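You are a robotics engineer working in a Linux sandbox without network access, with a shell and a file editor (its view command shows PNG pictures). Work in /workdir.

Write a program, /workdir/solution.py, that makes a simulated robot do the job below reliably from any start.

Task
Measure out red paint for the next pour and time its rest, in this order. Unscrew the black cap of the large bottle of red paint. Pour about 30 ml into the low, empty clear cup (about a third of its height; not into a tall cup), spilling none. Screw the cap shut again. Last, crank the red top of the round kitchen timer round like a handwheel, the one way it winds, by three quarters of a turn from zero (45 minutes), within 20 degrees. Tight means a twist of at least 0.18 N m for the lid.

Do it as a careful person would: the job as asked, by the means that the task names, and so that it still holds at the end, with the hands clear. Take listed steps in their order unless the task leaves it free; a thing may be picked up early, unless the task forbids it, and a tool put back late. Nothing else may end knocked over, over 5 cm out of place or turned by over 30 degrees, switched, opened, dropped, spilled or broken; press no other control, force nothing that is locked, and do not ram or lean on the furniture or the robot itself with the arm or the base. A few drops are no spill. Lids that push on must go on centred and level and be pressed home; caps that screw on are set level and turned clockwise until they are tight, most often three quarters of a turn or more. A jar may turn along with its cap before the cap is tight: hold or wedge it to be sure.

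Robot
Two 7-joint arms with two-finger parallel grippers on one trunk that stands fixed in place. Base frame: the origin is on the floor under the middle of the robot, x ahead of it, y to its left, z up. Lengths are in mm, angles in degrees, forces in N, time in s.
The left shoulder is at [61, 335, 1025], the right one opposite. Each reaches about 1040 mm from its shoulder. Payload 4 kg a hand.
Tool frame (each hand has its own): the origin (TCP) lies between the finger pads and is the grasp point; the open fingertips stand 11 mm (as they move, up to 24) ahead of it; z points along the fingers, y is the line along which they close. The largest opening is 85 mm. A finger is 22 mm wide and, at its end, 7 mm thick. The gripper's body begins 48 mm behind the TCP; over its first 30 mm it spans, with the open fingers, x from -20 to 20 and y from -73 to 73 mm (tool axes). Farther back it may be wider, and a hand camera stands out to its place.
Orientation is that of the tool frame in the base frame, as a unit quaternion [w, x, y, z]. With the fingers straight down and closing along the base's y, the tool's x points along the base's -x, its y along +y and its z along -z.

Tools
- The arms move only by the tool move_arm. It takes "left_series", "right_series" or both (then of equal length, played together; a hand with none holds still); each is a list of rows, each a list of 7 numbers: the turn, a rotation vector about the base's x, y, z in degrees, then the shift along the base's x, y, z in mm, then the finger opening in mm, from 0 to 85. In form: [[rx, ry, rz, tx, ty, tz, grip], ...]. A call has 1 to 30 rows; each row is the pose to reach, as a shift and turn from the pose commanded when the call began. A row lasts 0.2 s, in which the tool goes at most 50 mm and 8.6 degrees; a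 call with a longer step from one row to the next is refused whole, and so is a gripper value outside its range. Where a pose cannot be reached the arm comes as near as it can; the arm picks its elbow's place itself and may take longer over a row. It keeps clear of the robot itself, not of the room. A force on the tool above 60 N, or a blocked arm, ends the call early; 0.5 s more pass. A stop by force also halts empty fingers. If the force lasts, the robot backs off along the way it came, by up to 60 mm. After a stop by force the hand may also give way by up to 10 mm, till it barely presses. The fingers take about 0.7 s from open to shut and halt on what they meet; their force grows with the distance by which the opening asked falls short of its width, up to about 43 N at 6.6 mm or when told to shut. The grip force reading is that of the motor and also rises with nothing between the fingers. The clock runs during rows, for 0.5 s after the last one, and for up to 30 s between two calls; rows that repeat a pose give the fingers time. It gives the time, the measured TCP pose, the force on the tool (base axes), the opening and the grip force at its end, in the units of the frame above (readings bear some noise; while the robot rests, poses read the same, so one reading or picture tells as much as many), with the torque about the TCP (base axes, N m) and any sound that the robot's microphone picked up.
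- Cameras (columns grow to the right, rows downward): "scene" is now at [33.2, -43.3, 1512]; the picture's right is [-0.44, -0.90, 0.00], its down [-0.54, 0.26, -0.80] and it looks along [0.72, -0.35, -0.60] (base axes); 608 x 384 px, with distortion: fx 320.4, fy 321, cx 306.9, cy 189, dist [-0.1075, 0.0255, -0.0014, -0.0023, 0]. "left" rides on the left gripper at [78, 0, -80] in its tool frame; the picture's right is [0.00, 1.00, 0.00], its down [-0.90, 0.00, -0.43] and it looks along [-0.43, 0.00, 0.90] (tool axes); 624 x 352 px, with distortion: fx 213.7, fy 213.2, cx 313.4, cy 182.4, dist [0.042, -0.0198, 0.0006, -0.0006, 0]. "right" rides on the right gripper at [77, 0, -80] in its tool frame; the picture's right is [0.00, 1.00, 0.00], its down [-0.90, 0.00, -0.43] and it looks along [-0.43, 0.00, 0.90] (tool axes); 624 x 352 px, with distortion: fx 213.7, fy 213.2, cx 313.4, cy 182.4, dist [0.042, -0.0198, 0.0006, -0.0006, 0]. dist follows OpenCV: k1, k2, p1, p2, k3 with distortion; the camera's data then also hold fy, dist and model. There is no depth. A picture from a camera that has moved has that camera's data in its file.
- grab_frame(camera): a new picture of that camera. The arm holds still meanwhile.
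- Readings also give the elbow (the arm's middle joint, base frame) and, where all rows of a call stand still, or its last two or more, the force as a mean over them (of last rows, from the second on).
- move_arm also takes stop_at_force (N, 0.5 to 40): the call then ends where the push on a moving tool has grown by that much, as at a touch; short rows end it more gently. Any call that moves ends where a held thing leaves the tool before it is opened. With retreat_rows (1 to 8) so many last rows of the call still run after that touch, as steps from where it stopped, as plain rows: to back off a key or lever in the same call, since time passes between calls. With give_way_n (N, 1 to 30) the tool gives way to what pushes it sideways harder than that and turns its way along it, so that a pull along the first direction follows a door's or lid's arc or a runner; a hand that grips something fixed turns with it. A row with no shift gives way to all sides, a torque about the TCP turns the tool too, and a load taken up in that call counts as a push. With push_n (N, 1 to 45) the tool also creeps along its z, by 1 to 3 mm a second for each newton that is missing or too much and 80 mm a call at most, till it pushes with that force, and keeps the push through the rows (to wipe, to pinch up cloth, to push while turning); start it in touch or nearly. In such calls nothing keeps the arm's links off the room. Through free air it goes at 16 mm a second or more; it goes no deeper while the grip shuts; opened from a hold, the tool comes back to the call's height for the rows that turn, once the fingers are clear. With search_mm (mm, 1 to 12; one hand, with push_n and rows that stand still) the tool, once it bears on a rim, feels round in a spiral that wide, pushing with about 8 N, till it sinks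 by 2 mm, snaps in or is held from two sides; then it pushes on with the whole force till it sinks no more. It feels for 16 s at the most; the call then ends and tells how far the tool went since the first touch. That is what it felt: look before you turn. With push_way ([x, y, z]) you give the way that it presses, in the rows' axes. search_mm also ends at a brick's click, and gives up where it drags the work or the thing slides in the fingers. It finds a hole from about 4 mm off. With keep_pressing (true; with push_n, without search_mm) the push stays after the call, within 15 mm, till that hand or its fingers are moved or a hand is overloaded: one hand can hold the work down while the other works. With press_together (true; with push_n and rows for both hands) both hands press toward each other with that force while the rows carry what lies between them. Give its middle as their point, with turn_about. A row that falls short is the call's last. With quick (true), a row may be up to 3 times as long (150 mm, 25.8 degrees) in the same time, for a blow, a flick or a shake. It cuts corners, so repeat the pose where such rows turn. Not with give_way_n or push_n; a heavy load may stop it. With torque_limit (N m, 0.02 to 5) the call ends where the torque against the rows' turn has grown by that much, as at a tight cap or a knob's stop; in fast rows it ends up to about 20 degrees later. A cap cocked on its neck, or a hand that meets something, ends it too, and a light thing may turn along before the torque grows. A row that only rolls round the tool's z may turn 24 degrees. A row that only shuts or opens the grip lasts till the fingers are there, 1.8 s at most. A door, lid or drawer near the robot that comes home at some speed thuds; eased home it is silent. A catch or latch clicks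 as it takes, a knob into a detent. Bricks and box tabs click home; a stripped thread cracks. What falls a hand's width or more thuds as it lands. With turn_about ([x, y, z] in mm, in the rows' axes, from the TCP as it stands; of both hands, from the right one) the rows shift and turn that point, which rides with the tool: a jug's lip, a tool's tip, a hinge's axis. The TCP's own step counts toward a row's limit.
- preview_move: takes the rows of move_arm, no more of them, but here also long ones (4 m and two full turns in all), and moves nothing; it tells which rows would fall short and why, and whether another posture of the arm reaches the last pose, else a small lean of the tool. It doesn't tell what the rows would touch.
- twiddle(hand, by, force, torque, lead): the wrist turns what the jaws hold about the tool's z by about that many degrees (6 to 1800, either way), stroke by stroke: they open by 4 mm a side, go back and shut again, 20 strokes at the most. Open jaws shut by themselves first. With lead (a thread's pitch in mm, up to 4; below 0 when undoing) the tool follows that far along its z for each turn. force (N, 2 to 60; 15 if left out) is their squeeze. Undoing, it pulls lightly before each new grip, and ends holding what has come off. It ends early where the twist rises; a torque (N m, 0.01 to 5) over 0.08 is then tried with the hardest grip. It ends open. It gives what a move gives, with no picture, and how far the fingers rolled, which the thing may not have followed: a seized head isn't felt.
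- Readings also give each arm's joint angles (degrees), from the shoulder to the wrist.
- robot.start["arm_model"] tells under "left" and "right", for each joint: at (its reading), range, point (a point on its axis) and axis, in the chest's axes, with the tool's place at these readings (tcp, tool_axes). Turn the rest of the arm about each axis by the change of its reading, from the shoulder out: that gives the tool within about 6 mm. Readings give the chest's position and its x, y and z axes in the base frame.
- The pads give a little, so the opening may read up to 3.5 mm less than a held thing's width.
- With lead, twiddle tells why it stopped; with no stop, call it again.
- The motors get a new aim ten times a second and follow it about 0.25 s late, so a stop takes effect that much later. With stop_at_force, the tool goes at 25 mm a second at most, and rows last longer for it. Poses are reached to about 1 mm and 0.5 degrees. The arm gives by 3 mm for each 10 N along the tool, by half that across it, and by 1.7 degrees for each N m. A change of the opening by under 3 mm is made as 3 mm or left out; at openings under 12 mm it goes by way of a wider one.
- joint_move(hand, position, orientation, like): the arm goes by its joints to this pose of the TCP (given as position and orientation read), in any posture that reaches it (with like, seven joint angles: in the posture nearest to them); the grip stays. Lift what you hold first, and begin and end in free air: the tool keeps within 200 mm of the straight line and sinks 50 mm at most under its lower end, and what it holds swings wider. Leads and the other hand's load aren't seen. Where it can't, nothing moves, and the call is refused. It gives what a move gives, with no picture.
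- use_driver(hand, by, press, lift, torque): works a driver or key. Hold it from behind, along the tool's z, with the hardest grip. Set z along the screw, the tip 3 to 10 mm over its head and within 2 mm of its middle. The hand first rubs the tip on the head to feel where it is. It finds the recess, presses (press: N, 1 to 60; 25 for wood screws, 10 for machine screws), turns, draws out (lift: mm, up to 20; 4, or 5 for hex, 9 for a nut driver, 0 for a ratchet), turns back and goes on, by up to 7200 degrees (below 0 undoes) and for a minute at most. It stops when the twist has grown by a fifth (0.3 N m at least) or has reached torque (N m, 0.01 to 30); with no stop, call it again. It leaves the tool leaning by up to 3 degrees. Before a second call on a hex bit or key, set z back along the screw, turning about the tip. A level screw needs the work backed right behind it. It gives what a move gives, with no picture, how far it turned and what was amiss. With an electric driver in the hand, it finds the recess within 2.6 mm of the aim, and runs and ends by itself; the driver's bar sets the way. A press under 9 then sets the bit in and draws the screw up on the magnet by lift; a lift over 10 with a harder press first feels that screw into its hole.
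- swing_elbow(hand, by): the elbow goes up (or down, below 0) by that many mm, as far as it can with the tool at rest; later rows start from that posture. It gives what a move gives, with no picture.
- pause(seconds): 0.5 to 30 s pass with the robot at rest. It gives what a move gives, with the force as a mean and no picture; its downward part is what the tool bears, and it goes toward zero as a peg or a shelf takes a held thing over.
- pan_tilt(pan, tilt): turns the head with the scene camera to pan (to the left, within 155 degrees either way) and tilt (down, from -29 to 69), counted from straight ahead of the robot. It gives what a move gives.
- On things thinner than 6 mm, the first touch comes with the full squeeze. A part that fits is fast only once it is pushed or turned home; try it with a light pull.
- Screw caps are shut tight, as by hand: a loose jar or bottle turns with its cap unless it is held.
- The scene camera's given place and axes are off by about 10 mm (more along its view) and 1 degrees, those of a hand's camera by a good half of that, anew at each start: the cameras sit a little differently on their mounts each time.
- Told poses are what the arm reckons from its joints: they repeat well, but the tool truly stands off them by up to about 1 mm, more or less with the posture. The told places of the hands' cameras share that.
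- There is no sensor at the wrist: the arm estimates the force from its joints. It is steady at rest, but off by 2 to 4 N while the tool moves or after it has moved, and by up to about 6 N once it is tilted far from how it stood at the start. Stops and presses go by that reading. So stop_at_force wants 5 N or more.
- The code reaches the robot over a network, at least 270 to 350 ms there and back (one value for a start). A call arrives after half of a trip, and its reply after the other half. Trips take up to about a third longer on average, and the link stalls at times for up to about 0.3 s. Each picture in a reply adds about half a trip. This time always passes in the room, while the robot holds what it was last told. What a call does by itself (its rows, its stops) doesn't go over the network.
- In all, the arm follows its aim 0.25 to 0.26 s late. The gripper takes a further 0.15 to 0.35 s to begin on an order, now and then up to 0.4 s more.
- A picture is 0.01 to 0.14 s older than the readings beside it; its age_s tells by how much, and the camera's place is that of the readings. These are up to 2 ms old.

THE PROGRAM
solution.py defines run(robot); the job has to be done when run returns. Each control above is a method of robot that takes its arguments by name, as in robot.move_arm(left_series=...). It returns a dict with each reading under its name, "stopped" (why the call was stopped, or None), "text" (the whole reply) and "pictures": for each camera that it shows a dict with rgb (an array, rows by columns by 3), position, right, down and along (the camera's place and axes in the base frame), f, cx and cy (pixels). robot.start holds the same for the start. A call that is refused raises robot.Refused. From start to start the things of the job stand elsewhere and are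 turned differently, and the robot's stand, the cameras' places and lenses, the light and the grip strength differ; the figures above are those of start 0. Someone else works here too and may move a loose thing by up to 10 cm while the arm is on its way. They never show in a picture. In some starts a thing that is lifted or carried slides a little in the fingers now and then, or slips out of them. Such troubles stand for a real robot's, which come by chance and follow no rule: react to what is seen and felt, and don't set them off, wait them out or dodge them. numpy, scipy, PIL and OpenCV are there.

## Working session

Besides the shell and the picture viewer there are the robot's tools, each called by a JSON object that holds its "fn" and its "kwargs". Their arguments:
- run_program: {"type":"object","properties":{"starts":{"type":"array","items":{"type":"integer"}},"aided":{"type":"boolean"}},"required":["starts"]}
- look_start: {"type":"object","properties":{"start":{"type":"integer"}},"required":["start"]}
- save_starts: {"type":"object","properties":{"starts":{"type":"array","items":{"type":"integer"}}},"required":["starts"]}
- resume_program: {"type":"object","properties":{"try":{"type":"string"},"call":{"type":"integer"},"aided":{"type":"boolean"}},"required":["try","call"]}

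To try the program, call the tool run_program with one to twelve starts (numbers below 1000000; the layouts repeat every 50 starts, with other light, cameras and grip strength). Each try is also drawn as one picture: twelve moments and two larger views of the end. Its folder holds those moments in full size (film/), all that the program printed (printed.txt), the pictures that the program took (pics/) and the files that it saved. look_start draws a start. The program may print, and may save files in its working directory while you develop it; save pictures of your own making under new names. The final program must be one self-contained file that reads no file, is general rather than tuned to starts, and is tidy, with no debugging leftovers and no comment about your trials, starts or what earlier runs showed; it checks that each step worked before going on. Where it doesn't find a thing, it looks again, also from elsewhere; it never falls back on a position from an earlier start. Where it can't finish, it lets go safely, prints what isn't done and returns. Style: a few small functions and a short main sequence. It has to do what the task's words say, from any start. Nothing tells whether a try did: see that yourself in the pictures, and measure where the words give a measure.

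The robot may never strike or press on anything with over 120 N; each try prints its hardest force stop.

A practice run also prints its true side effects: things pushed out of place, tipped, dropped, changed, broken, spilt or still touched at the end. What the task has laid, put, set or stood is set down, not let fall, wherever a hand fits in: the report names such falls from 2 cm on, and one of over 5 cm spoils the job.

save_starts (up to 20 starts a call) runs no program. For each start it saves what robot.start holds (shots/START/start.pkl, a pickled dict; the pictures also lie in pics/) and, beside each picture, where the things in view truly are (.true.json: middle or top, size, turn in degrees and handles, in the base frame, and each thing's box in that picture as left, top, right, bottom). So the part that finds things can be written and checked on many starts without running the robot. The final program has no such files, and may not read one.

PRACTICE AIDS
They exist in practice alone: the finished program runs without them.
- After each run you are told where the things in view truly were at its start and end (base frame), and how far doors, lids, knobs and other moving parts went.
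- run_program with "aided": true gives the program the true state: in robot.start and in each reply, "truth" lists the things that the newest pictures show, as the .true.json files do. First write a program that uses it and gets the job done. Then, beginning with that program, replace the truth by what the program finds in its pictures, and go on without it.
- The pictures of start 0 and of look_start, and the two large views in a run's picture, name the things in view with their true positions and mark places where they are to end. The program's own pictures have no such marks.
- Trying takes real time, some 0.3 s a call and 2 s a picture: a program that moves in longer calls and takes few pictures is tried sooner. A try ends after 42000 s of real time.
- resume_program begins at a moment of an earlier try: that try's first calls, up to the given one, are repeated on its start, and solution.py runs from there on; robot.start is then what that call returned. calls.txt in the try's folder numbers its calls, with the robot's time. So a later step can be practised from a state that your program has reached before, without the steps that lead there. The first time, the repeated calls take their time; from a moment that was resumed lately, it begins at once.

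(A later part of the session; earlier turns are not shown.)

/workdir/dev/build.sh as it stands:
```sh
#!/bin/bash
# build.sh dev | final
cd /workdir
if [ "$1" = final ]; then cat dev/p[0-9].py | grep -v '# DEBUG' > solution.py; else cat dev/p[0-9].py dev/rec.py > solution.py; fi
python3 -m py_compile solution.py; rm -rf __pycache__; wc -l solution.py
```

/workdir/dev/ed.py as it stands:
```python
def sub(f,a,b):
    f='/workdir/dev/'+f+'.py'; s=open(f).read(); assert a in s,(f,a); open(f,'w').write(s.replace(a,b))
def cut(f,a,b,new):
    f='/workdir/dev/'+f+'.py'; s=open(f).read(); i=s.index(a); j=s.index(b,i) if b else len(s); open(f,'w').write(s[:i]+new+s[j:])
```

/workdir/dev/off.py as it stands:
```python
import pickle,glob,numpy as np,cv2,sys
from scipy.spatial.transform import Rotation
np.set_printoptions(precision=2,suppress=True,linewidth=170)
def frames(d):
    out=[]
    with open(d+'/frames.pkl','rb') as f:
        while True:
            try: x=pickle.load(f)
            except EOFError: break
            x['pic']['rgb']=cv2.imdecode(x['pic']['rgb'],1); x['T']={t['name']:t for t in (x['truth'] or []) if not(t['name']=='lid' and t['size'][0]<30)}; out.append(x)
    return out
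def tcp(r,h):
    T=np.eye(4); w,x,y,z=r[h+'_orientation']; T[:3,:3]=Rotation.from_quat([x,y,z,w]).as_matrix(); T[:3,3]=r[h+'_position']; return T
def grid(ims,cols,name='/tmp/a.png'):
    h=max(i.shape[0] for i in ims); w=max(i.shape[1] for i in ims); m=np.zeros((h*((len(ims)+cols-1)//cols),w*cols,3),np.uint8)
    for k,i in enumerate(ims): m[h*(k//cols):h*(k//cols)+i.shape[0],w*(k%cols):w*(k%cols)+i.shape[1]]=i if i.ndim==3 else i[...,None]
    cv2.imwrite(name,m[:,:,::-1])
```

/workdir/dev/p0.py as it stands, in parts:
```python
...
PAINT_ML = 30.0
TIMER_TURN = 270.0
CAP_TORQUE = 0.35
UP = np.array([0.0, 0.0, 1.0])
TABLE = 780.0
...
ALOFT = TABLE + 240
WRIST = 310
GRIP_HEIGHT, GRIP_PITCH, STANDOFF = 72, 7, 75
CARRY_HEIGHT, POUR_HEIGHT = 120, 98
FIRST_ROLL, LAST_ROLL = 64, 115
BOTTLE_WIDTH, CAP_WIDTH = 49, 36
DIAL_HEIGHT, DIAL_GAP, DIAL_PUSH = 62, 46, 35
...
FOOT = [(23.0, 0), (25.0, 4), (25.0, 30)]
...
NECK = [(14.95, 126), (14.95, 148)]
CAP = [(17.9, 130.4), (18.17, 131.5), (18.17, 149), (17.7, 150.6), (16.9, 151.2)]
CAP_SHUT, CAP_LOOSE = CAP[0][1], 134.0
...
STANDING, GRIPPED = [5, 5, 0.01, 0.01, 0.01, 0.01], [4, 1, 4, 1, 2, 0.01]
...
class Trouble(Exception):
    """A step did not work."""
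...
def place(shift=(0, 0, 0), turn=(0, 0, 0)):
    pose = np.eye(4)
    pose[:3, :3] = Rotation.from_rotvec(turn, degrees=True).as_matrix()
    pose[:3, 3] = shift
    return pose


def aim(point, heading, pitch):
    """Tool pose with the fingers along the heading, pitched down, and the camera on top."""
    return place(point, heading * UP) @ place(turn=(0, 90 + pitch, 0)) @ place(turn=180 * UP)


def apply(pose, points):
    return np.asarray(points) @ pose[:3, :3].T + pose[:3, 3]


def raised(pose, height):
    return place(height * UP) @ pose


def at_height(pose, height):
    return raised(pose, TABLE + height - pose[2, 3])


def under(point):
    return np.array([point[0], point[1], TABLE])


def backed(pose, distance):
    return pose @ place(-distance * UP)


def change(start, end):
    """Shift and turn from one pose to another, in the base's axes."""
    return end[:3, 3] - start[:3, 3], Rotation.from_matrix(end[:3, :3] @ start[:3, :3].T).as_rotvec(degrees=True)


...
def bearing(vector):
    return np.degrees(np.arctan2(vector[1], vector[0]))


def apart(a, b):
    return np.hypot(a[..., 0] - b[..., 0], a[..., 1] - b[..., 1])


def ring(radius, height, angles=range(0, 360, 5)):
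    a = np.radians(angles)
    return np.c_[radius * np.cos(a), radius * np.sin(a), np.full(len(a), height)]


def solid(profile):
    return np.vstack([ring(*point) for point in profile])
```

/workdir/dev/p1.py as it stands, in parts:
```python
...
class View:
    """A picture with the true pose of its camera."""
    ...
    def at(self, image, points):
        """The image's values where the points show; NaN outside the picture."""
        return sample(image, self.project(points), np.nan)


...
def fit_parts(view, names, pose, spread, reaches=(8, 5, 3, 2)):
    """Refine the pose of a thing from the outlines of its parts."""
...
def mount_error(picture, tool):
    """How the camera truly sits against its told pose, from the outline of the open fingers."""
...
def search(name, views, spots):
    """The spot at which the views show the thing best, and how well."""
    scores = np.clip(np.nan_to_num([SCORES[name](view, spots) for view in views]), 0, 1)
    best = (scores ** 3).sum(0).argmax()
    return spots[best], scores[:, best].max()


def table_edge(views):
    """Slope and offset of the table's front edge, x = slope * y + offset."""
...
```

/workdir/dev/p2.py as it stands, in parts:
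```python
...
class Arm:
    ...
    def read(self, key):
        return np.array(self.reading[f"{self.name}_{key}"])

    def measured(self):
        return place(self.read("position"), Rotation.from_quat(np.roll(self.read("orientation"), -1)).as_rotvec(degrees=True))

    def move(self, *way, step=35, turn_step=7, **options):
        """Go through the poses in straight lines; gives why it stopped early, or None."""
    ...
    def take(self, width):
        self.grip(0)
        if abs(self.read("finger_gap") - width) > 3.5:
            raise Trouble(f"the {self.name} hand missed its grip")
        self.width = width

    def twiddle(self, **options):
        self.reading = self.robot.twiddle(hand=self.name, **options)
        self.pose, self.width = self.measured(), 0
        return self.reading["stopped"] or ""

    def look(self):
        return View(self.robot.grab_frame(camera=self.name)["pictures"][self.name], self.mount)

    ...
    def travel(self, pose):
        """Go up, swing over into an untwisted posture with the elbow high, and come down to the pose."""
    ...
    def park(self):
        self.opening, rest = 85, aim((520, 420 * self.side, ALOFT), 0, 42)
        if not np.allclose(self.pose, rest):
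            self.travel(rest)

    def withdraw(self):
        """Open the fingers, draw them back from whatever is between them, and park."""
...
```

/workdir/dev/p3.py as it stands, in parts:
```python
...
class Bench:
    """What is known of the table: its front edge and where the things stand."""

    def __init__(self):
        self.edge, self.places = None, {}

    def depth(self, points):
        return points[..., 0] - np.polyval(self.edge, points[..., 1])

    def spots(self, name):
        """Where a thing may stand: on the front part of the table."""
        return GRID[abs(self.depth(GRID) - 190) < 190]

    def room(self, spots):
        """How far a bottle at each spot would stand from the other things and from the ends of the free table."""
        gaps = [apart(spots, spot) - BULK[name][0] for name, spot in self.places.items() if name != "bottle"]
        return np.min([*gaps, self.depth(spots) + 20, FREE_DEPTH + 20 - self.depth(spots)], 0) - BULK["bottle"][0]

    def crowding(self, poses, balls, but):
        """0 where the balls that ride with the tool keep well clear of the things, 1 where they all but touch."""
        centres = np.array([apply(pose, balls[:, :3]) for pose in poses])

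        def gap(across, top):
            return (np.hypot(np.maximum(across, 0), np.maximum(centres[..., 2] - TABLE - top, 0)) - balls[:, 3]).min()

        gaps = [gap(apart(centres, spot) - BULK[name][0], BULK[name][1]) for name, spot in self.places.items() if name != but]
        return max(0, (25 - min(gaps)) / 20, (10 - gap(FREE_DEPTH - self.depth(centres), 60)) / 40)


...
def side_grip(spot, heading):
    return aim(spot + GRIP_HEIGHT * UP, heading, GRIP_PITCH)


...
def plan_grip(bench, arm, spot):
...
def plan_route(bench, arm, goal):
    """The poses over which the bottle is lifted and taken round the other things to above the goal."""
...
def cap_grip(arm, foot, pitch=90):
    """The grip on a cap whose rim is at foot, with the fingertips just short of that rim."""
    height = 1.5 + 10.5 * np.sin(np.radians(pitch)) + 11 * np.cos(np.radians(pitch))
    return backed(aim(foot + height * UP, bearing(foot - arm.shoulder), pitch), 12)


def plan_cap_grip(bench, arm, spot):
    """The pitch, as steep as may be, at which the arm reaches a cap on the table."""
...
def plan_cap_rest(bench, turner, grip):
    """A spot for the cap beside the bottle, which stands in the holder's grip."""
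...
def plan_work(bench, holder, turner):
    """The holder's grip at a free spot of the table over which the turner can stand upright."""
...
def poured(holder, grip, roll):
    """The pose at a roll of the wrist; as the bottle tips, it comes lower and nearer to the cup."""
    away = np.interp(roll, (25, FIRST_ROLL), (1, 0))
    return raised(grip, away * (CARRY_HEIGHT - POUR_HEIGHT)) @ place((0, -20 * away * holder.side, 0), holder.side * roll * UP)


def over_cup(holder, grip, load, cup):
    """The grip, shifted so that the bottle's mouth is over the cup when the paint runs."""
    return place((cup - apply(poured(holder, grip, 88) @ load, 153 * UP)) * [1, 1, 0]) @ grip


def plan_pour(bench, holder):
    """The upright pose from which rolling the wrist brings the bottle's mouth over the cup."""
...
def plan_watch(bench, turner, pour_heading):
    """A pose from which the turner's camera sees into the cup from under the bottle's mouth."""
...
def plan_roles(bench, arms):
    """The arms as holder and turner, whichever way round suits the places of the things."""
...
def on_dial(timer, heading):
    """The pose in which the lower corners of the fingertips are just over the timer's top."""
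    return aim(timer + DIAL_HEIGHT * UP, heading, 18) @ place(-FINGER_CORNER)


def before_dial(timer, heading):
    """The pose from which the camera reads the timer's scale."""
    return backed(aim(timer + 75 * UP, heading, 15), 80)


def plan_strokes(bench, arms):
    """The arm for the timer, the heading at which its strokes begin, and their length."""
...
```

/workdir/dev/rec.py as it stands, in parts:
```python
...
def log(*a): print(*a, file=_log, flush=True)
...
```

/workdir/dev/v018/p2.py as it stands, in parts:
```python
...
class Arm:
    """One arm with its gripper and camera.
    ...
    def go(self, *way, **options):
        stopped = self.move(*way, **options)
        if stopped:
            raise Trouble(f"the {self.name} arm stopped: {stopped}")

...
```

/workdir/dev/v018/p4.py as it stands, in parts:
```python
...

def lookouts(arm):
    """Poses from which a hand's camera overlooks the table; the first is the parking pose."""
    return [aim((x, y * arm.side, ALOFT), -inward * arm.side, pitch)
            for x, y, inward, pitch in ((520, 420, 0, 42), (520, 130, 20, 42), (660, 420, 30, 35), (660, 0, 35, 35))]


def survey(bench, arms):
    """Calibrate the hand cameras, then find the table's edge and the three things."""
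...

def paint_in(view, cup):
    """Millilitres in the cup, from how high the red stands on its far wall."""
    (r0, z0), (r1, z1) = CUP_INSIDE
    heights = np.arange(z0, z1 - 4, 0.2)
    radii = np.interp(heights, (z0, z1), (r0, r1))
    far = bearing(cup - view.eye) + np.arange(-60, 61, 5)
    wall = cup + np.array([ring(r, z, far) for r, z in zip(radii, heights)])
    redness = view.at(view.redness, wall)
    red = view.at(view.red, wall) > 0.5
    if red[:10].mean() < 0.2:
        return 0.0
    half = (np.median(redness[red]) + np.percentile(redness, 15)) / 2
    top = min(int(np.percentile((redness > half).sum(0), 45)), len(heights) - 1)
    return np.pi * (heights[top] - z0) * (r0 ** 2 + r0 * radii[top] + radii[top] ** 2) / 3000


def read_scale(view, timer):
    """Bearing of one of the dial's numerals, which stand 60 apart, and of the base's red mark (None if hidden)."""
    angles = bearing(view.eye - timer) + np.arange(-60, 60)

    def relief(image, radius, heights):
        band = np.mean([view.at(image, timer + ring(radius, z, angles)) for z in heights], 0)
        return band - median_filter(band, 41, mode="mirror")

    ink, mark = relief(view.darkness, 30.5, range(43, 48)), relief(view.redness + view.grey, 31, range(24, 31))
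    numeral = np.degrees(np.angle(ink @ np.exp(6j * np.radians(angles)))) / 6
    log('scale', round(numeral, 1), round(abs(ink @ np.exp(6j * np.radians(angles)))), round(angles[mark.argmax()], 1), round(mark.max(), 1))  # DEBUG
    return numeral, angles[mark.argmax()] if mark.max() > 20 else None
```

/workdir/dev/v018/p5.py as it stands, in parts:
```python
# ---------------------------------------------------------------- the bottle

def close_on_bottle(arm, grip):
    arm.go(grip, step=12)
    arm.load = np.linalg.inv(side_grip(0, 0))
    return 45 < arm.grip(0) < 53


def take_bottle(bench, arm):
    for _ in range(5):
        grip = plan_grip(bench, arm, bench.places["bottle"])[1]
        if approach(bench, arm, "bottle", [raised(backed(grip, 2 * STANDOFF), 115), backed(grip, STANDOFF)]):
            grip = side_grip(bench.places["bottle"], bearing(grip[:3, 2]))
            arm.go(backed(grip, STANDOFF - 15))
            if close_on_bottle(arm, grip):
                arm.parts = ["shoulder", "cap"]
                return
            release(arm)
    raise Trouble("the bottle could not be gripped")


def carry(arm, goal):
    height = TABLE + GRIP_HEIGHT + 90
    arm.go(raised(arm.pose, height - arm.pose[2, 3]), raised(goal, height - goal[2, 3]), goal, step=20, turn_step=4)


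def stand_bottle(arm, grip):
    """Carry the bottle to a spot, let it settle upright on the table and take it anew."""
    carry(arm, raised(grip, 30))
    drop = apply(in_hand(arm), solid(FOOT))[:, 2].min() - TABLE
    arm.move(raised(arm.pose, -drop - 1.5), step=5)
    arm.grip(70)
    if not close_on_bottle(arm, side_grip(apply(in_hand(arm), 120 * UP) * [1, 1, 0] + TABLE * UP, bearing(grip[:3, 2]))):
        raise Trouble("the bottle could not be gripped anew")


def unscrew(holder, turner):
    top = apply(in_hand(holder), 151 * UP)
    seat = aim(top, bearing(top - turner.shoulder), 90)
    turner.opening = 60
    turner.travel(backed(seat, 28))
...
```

```bash
cd /workdir/dev && cat > /tmp/e.py <<'EOF'
import sys; sys.path.insert(0,'/workdir/dev')
from ed import *
sub('p3','(25, FIRST_ROLL), (1, 0)','(30, 78), (1, 0)')
cut('p4','def lookouts(','def paint_in(','''def survey(bench, arms, needed):
    """Calibrate the hand cameras and find the table's edge and the things; looks from more places if one is missing."""
    shots = {arm: [] for arm in arms}
    for lookouts in LOOKOUTS:
        for arm in arms:
            arm.park()
            for x, y, inward, pitch in lookouts:
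                pose = aim((x, y * arm.side, ALOFT), -inward * arm.side, pitch)
                arm.go(pose, pose)
                picture = arm.look().picture
                shots[arm].append((*mount_error(picture, arm.measured()), picture))
            arm.mount = max(shots[arm], key=lambda shot: shot[1])[0]
            log('mount', arm.name, [(s[0][:3, 3].round(1), float(round(s[1], 2))) for s in shots[arm]])  # DEBUG
            arm.park()
        views = [View(picture, arm.mount) for arm in arms for _, _, picture in shots[arm]]
        bench.edge = bench.edge or table_edge(views)
        found = {name: search(name, views, bench.spots()) for name in {*needed, *bench.places}}
        log('survey', {name: (spot[:2].tolist(), float(round(score, 2))) for name, (spot, score) in found.items()})  # DEBUG
        bench.places.update({name: spot for name, (spot, score) in found.items() if score > SEEN})
        missing = [name for name in needed if found[name][1] <= SEEN]
        if not missing:
            return
    raise Trouble(f"the {missing[0]} is not to be seen")


def locate(bench, arm, name):
    """Note and give the exact place of a thing, which has to be about where it was last seen."""
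    parts, reaches = {"bottle": (["foot", "shoulder"], (12, 8, 5, 3, 2)), "timer": (["dome"], (8, 5, 3, 2)),
                      "cup": (["rim"], (4, 3, 2)), "cap": (["loose cap"], (8, 5, 3, 2))}[name]
    view, spots = arm.look(), bench.spots()
    spot, score = search(name, [view], spots[apart(spots, bench.places[name]) < 22])
    pose, share = fit_parts(view, parts, place(spot), STANDING, reaches)
    log('locate', name, spot[:2], round(score, 2), pose[:2, 3].round(1), round(share, 2))  # DEBUG
    if min(score, share) < SEEN:
        raise Trouble(f"the {name} is no longer where it was")
    bench.places[name] = under(pose[:3, 3])
    return bench.places[name]


def in_hand(arm):
    """Measure anew how the bottle sits between the pads; gives its pose in the base frame and the view."""
    view, tool = arm.look(), arm.measured()
    fits = []
    for slide in sorted(np.mgrid[-12:7:6, :1, -6:7:6].reshape(3, -1).T, key=np.linalg.norm):
        guess = tool @ place(slide) @ arm.load
        top = "neck" if is_open(guess, view) else "cap"
        fits.append(fit_parts(view, ["shoulder", top], guess, GRIPPED, (12, 8, 5, 3, 2)))
        if fits[-1][1] > 0.7:
            break
    pose, share = max(fits, key=lambda fit: fit[1])
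    log('in_hand', top, len(fits), round(share, 2), 'mid', apply(pose, 74 * UP).round(1), 'cap', apply(pose, 141 * UP).round(1), 'lean', np.degrees(pose[:2, 2]).round(1), 'slid', apply(np.linalg.inv(tool) @ pose, GRIP_HEIGHT * UP).round(1))  # DEBUG
    if share > 0.45:
        arm.load = np.linalg.inv(tool) @ pose
    if share <= 0.45 or np.linalg.norm(apply(arm.load, GRIP_HEIGHT * UP)) > 14:
        raise Trouble("the bottle has slid in the fingers")
    return pose, view


def is_open(bottle, view):
    """Whether the bottle's red neck shows."""
    near = bearing(apply(np.linalg.inv(bottle), view.eye)) + np.arange(-40, 41, 10)
    return np.mean([view.at(view.red, apply(bottle, ring(NECK[0][0], z, near))) > 0.5 for z in (137, 140, 143)]) > 0.5


def cap_gap(bottle, view):
    """How far the cap's rim stands over its place when shut, at the most."""
    pose = fit_parts(view, ["shoulder"], place(bottle[:3, 3]), [3, 3, 3, 0.01, 0.01, 0.01])[0]
    gaps = np.arange(-2, 22, 0.1)
    near = bearing(view.eye - pose[:3, 3]) + np.arange(-44, 45, 3)
    wall = view.at(view.redness + view.grey, apply(pose, [ring(CAP[0][0], CAP_SHUT + gap, near) for gap in gaps]))
    rims = gaussian_filter1d(np.nan_to_num(wall).reshape(len(gaps), 3, -1).mean(2), 4, 0, 1).argmin(0)
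    log('cap_gap', gaps[rims].round(1))  # DEBUG
    return gaps[rims].max()


''')
sub('p4','mark.max() > 20','mark.max() > 6')
sub('p3','''    def spots(self, name):
        """Where a thing may stand''','''    def spots(self):
        """Where the things may stand''')
sub('p0','''WRIST = 310
''','''WRIST = 310
SEEN = 0.55
# Where a hand's camera overlooks the table: x, y to its own side, heading inward, pitch. It parks at the second.
LOOKOUTS = [(520, 130, 20, 42), (520, 420, 0, 42)], [(660, 420, 30, 35), (660, 0, 35, 35)]
''')
open('/workdir/dev/p5.py','w').write('''# ---------------------------------------------------------------- the bottle

def close_on_bottle(arm, spot):
    arm.go(side_grip(spot, bearing(arm.pose[:3, 2])), step=12)
    arm.take(BOTTLE_WIDTH)
    arm.load = np.linalg.inv(side_grip(0, 0))


def hold_bottle(bench, arm):
    if not arm.width:
        grip = plan_grip(bench, arm, bench.places["bottle"])[1]
        arm.travel(raised(backed(grip, 2 * STANDOFF), 115))
        for distance in (STANDOFF, STANDOFF - 15):
            arm.go(backed(side_grip(locate(bench, arm, "bottle"), bearing(grip[:3, 2])), distance))
        close_on_bottle(arm, bench.places["bottle"])


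def carry(bench, arm, goal):
    """Take the bottle gently to above the goal, watching how it sits in the fingers."""
    for pose, step in zip(plan_route(bench, arm, goal), (6, 20, 20)):
        arm.go(pose, step=step, turn_step=4)
        in_hand(arm)


def set_down(arm):
    """Lower the bottle till it stands and open the fingers, so that it settles upright."""
    if arm.pose[2, 0] < 0.95:
        arm.go(at_height(side_grip(arm.pose[:3, 3], bearing(arm.pose[:3, 2])), CARRY_HEIGHT), turn_step=4)
    drop = apply(arm.pose @ arm.load, solid(FOOT))[:, 2].min() - TABLE
    arm.move(raised(arm.pose, -drop - 1.5), step=4, stop_at_force=12)
    arm.grip(70)


def present(bench, holder, turner):
    """Hold the bottle standing where the turner can work on it; gives its pose and a view of it."""
    hold_bottle(bench, holder)
    grip = plan_work(bench, holder, turner)[1]
    if np.linalg.norm(change(holder.pose, grip)[0]) > 5:
        carry(bench, holder, grip)
        set_down(holder)
        bench.places["bottle"] = under(apply(in_hand(holder)[0], 120 * UP))
        close_on_bottle(holder, bench.places["bottle"])
    return in_hand(holder)


def put_back(bench, holder, turner):
    """Stand the bottle where it stood, or as near as there is room."""
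    spots = bench.spots()[bench.room(bench.spots()) > 15]
    hold_bottle(bench, holder)
    if apart(holder.pose[:3, 3], bench.home) > 15:
        carry(bench, holder, plan_grip(bench, holder, spots[apart(spots, bench.home).argmin()])[1])
    set_down(holder)
    bench.places["bottle"] = under(holder.pose[:3, 3])
    holder.withdraw()


# ---------------------------------------------------------------- the cap

def unscrew(turner, bottle):
    seat = cap_grip(turner, apply(bottle, CAP_SHUT * UP))
    turner.opening = 60
    turner.travel(raised(seat, 28))
    turner.go(seat, seat, step=10)
    turner.take(CAP_WIDTH)
    if not any("come off" in turner.twiddle(by=-540, force=40, torque=1.5, lead=-3) for _ in range(3)):
        raise Trouble("the cap does not come off")
    turner.width = CAP_WIDTH
    turner.go(raised(turner.pose, seat[2, 3] + 26 - turner.pose[2, 3]), step=6)


def lay_cap(bench, holder, turner):
    spot = bench.places["cap"] = plan_cap_rest(bench, turner, holder.pose)[1]
    start = at_height(turner.pose, 180)
    shift = (spot - start[:3, 3]) * [1, 1, 0]
    turner.go(start, place(shift / 2) @ start, *[at_height(place(shift) @ start, z) for z in (100, 34)], step=20)
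    turner.move(at_height(turner.pose, 23), step=2, stop_at_force=6)
    turner.withdraw()


def open_bottle(bench, holder, turner):
    bottle, view = present(bench, holder, turner)
    if not is_open(bottle, view):
        unscrew(turner, bottle)
        lay_cap(bench, holder, turner)
        if not is_open(*in_hand(holder)):
            raise Trouble("the cap is still on the bottle")


def fetch_cap(bench, turner, bottle):
    """Pick the cap up from the table and bring it over the neck; gives the pose that seats it."""
    pitch = plan_cap_grip(bench, turner, bench.places["cap"])[1]
    turner.opening = 60
    turner.travel(raised(cap_grip(turner, bench.places["cap"], pitch), 60))
    grip = cap_grip(turner, locate(bench, turner, "cap"), pitch)
    turner.go(raised(grip, 30), grip, grip, step=10)
    turner.take(CAP_WIDTH)
    turner.look()  # DEBUG
    seat = cap_grip(turner, apply(bottle, CAP_LOOSE * UP), pitch)
    turner.go(raised(grip, 40), step=6)
    halfway = place(change(seat, grip)[0] * [0.5, 0.5, 0]) @ raised(seat, 24)
    turner.go(raised(grip, 80), halfway, raised(seat, 24), raised(seat, 24), step=20)
    return seat


def close_bottle(bench, holder, turner):
    bottle, view = present(bench, holder, turner)
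    upright = cap_grip(turner, apply(bottle, CAP_LOOSE * UP))
    if is_open(bottle, view):
        seat = fetch_cap(bench, turner, bottle)
    else:
        unscrew(turner, bottle)
        seat = raised(turner.pose, upright[2, 3] - turner.pose[2, 3])
    holder.look()  # DEBUG
    turner.move(raised(seat, -5), step=3, stop_at_force=6)
    log('seat', round(turner.pose[2, 3] - seat[2, 3], 1))  # DEBUG
    holder.look()  # DEBUG
    turner.grip(50)
    bench.places.pop("cap", None)
    turner.go(upright, upright, step=5)
    tight = any("torque" in turner.twiddle(by=540, force=30, torque=CAP_TORQUE, lead=3) for _ in range(2))
    turner.withdraw()
    if not tight or cap_gap(*in_hand(holder)) > 0.8:
        raise Trouble("the cap is not tight")


# ---------------------------------------------------------------- the paint

def dose(holder, turner, grip, cup):
    """Tip the bottle bit by bit while the level in the cup is watched."""
    roll, ml = FIRST_ROLL, paint_in(turner.look(), cup)
    while ml < PAINT_ML - 3:
        rise = 0
        while ml + min(rise, 5) < PAINT_ML - 2.5:
            if rise < 0.4:
                roll += 0.5 if ml else 1 if roll > 79 else 2
                if roll > LAST_ROLL:
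                    raise Trouble("no more paint runs into the cup")
                holder.go(poured(holder, grip, roll), turn_step=3)
            before, ml = ml, paint_in(turner.look(), cup)
            rise = max(ml - before, 0)
            log('roll', roll, 'ml', round(ml, 1))  # DEBUG
        holder.go(poured(holder, grip, roll - 12), turn_step=4.1)
        holder.robot.pause(seconds=2)
        ml = paint_in(turner.look(), cup)
        log('poured', ml)  # DEBUG
    return ml


def pour(bench, holder, turner):
    hold_bottle(bench, holder)
    grip = plan_pour(bench, holder)[1]
    carry(bench, holder, poured(holder, grip, 0))
    turner.travel(plan_watch(bench, turner, bearing(grip[:3, 2]))[1])
    for rolls in ((0, 30, FIRST_ROLL), (FIRST_ROLL,)):
        grip = over_cup(holder, grip, holder.load, locate(bench, turner, "cup"))
        holder.go(*[poured(holder, grip, roll) for roll in rolls], turn_step=3)
        in_hand(holder)
    ml = dose(holder, turner, grip, bench.places["cup"])
    holder.go(*[poured(holder, grip, roll) for roll in (30, 0)], turn_step=4)
    turner.park()
    print(f"The cup holds about {ml:.0f} ml.")


# ---------------------------------------------------------------- the timer

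def crank(arm, timer, first, angle):
    """Turn the top clockwise under the fingertips, pressing so that the base stays; gives the hand's turn."""
    start = on_dial(timer, first)
    down = -UP - 0.25 * ring(1, 0, [bearing(timer - arm.shoulder)])[0]
    arm.opening = DIAL_GAP
    arm.go(raised(start, 25), raised(start, 12), raised(start, 6), start, step=20)
    before = arm.measured()
    arm.move(*[start] * 12, *[on_dial(timer, first - turn) for turn in np.linspace(0, angle, 15)[1:]],
             push_n=DIAL_PUSH, push_way=down.tolist())
    turned = -change(before, arm.pose)[1][2]
    arm.move(place(-0.7 * max(arm.read("ft_force")[2] - 4, 0) * down) @ arm.pose, step=10)
    arm.grip(85)
    arm.move(raised(arm.pose, 50), step=25)
    arm.pose = arm.measured()
    arm.go(raised(on_dial(timer, first - angle / 2), 35), raised(start, 35))
    return turned


def wind_timer(bench, *arms):
    arm, first, stroke = plan_strokes(bench, arms)[1]
    arm.travel(raised(before_dial(bench.places["timer"], first), 130))
    locate(bench, arm, "timer")
    for _ in range(16):
        arm.go(before_dial(bench.places["timer"], first))
        timer = locate(bench, arm, "timer")
        numeral, mark = read_scale(arm.look(), timer)
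        bench.zero = next(angle for angle in (mark, bench.zero, numeral) if angle is not None)
        bench.wound += (bench.zero - numeral - bench.wound + 45) % 60 - 45
        log('wound', round(bench.wound, 1))  # DEBUG
        if bench.wound > TIMER_TURN - 4:
            return arm.park()
        bench.wound += crank(arm, timer, first, min(stroke, TIMER_TURN + 4 - bench.wound))
    raise Trouble("the timer's top does not follow")


# ---------------------------------------------------------------- the job

def let_go(bench, holder, turner):
    """Put down whatever is held and take the hands clear."""
    if turner.width:
        lay_cap(bench, holder, turner)
    turner.withdraw()
    if holder.width:
        set_down(holder)
    holder.withdraw()


def run(robot):
    steps = [("unscrew the cap", open_bottle, ["bottle", "cup", "timer"]), ("pour the paint", pour, ["bottle", "cup"]),
             ("screw the cap shut", close_bottle, ["bottle"]), ("put the bottle back", put_back, ["bottle"]),
             ("wind the timer", wind_timer, ["timer"])]
    bench, arms = Bench(), (Arm(robot, "left"), Arm(robot, "right"))
    for arm in arms:
        arm.move(place(np.array([480, 400 * arm.side, 1080]) - arm.pose[:3, 3]) @ arm.pose)
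    for _ in range(10):
        try:
            survey(bench, arms, steps[0][2])
            bench.home = bench.places["bottle"] if bench.home is None else bench.home
            arms = plan_roles(bench, arms)
            while steps:
                steps[0][1](bench, *arms)
                steps.pop(0)
            return
        except (Trouble, robot.Refused) as trouble:
            print(f"Trying to {steps[0][0]}: {trouble}.")
            log('TROUBLE', steps[0][0], trouble)  # DEBUG
            let_go(bench, *arms)
    print("Not done:", ", ".join(step[0] for step in steps))
''')
sub('p3','''    """What is known of the table: its front edge and where the things stand."""

    def __init__(self):
        self.edge, self.places = None, {}
''','''    """What is known: the table's front edge, where the things are, where the bottle was, and the timer's setting."""

    def __init__(self):
        self.edge, self.places, self.home = None, {}, None
        self.zero, self.wound = None, 0.0
''')
EOF
python3 /tmp/e.py && cd /workdir && dev/build.sh dev && python3 dev/tplan.py | cut -c1-140 | head -12
```

```text
966 solution.py
 0 l g0.01 w0.57 [ 692. -240.] mv 360 cap1.05 [685. -40.] 90 p0.10 h -47 d 122 wa0.06 room 26 26 w2 0.22 0 | T 0.08 r 20 70 0 1s
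 1 l g0.01 w0.45 [ 670. -200.] mv 506 cap0.06 [ 687. -360.] 90 p0.10 h -27 d 150 wa0.03 room 38 34 w2 0.04 0 | T 0.06 r 35 70 0 1s
 2 r g0.13 w0.59 [702. 340.] mv 212 cap0.15 [718. 480.] 90 p0.10 h  28 d 185 wa0.03 room 35 34 w2 0.19 0 | T 0.06 r 43 70 0 1s
 3 l g0.73 w0.56 [ 693. -340.] mv 229 cap0.15 [ 684. -500.] 90 p0.10 h -35 d 155 wa0.03 room 23 37 w2 0.15 0 | T 0.06 r 27 70 0 1s
 4 l g0.01 w0.47 [ 693. -320.] mv 625 cap0.07 [ 687. -480.] 90 p0.10 h -30 d 134 wa0.04 room 36 35 w2 0.06 0 | T 0.06 r 44 70 0 1s
 5 l g0.01 w2.78 [ 739. -200.] mv 638 cap0.78 [ 746. -360.] 90 p0.13 h  -3 d 250 wa0.10 room 27 27 w2 2.37 0 | T 0.06 r 41 70 0 0s
 6 l g0.01 w0.57 [ 675. -160.] mv 237 cap0.19 [ 704. -380.] 90 p0.10 h -29 d 215 wa0.03 room 38 33 w2 0.16 0 | T 0.06 l -10 70 0 1s
 7 r g0.01 w0.58 [700. 360.] mv 167 cap0.11 [706. 500.] 90 p0.10 h  30 d 141 wa0.03 room 44 37 w2 0.19 0 | T 0.06 r 34 70 0 1s
 8 r g0.01 w1.96 [737. 280.] mv 278 cap0.87 [744. 420.] 90 p0.53 h   2 d 273 wa0.13 room 32 20 w2 1.59 0 | T 0.06 r 31 70 0 0s
 9 l g0.01 w0.46 [ 686. -300.] mv 505 cap0.53 [685. -80.] 90 p0.11 h -18 d 253 wa0.03 room 46 25 w2 0.05 0 | T 0.12 r 10 70 0 1s
10 l g0.03 w0.45 [ 654. -320.] mv 664 cap0.05 [ 680. -460.] 90 p0.10 h -39 d 114 wa0.13 room 24 25 w2 0.04 0 | T 0.06 l 4 70 0 1s
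11 l g0.06 w0.57 [ 699. -340.] mv 482 cap0.11 [ 712. -480.] 90 p0.13 h -20 d 263 wa0.03 room 26 28 w2 0.18 0 | T 0.61 r 70 46 0 1s
```

{"fn": "run_program", "kwargs": {"starts": [2], "aided": true}}

```text
start 2: the program ran to its end; ended at 970 s after 445 calls; force stops 0; side effects: none; picture: runs/019_start2/film.png
truly, at the start (base frame, mm): large paint bottle middle [787.0, 146.0, 854.0], turned 43.0 degrees; clean paint cup middle [793.0, 48.0, 802.0], turned -71.0 degrees; dial middle [874.0, -216.0, 828.0], turned to 0.0 degrees (shut 0.0, open 355.0); lid middle [787.0, 146.0, 921.0], turned 43.0 degrees
truly, at the end (base frame, mm): large paint bottle middle [704.0, 343.0, 854.0], turned 92.0 degrees; clean paint cup middle [793.0, 48.0, 802.0], turned -71.0 degrees; dial middle [874.0, -216.0, 828.0], turned to 0.0 degrees (shut 0.0, open 355.0); lid middle [715.0, 480.0, 790.0], turned 91.0 degrees
truly, parts that move: dial turns from 0 (shut) to 355 (open) degrees: 0 at the start, 0 to 0 on the way, 0 at the end
The cup holds about 32 ml.
Trying to screw the cap shut: the cap is no longer where it was.
Trying to screw the cap shut: the cap is no longer where it was.
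Trying to screw the cap shut: the cap is no longer where it was.
Trying to screw the cap shut: the cap is no longer where it was.
Trying to screw the cap shut: the cap is no longer where it was.
Trying to screw the cap shut: the cap is no longer where it was.
Trying to screw the cap shut: the cap is no longer where it was.
Trying to screw the cap shut: the cap is no longer where it was.
Trying to screw the cap shut: the cap is no longer where it was.
Trying to screw the cap shut: the cap is no longer where it was.
Not done: screw the cap shut, put the bottle back, wind the timer
```

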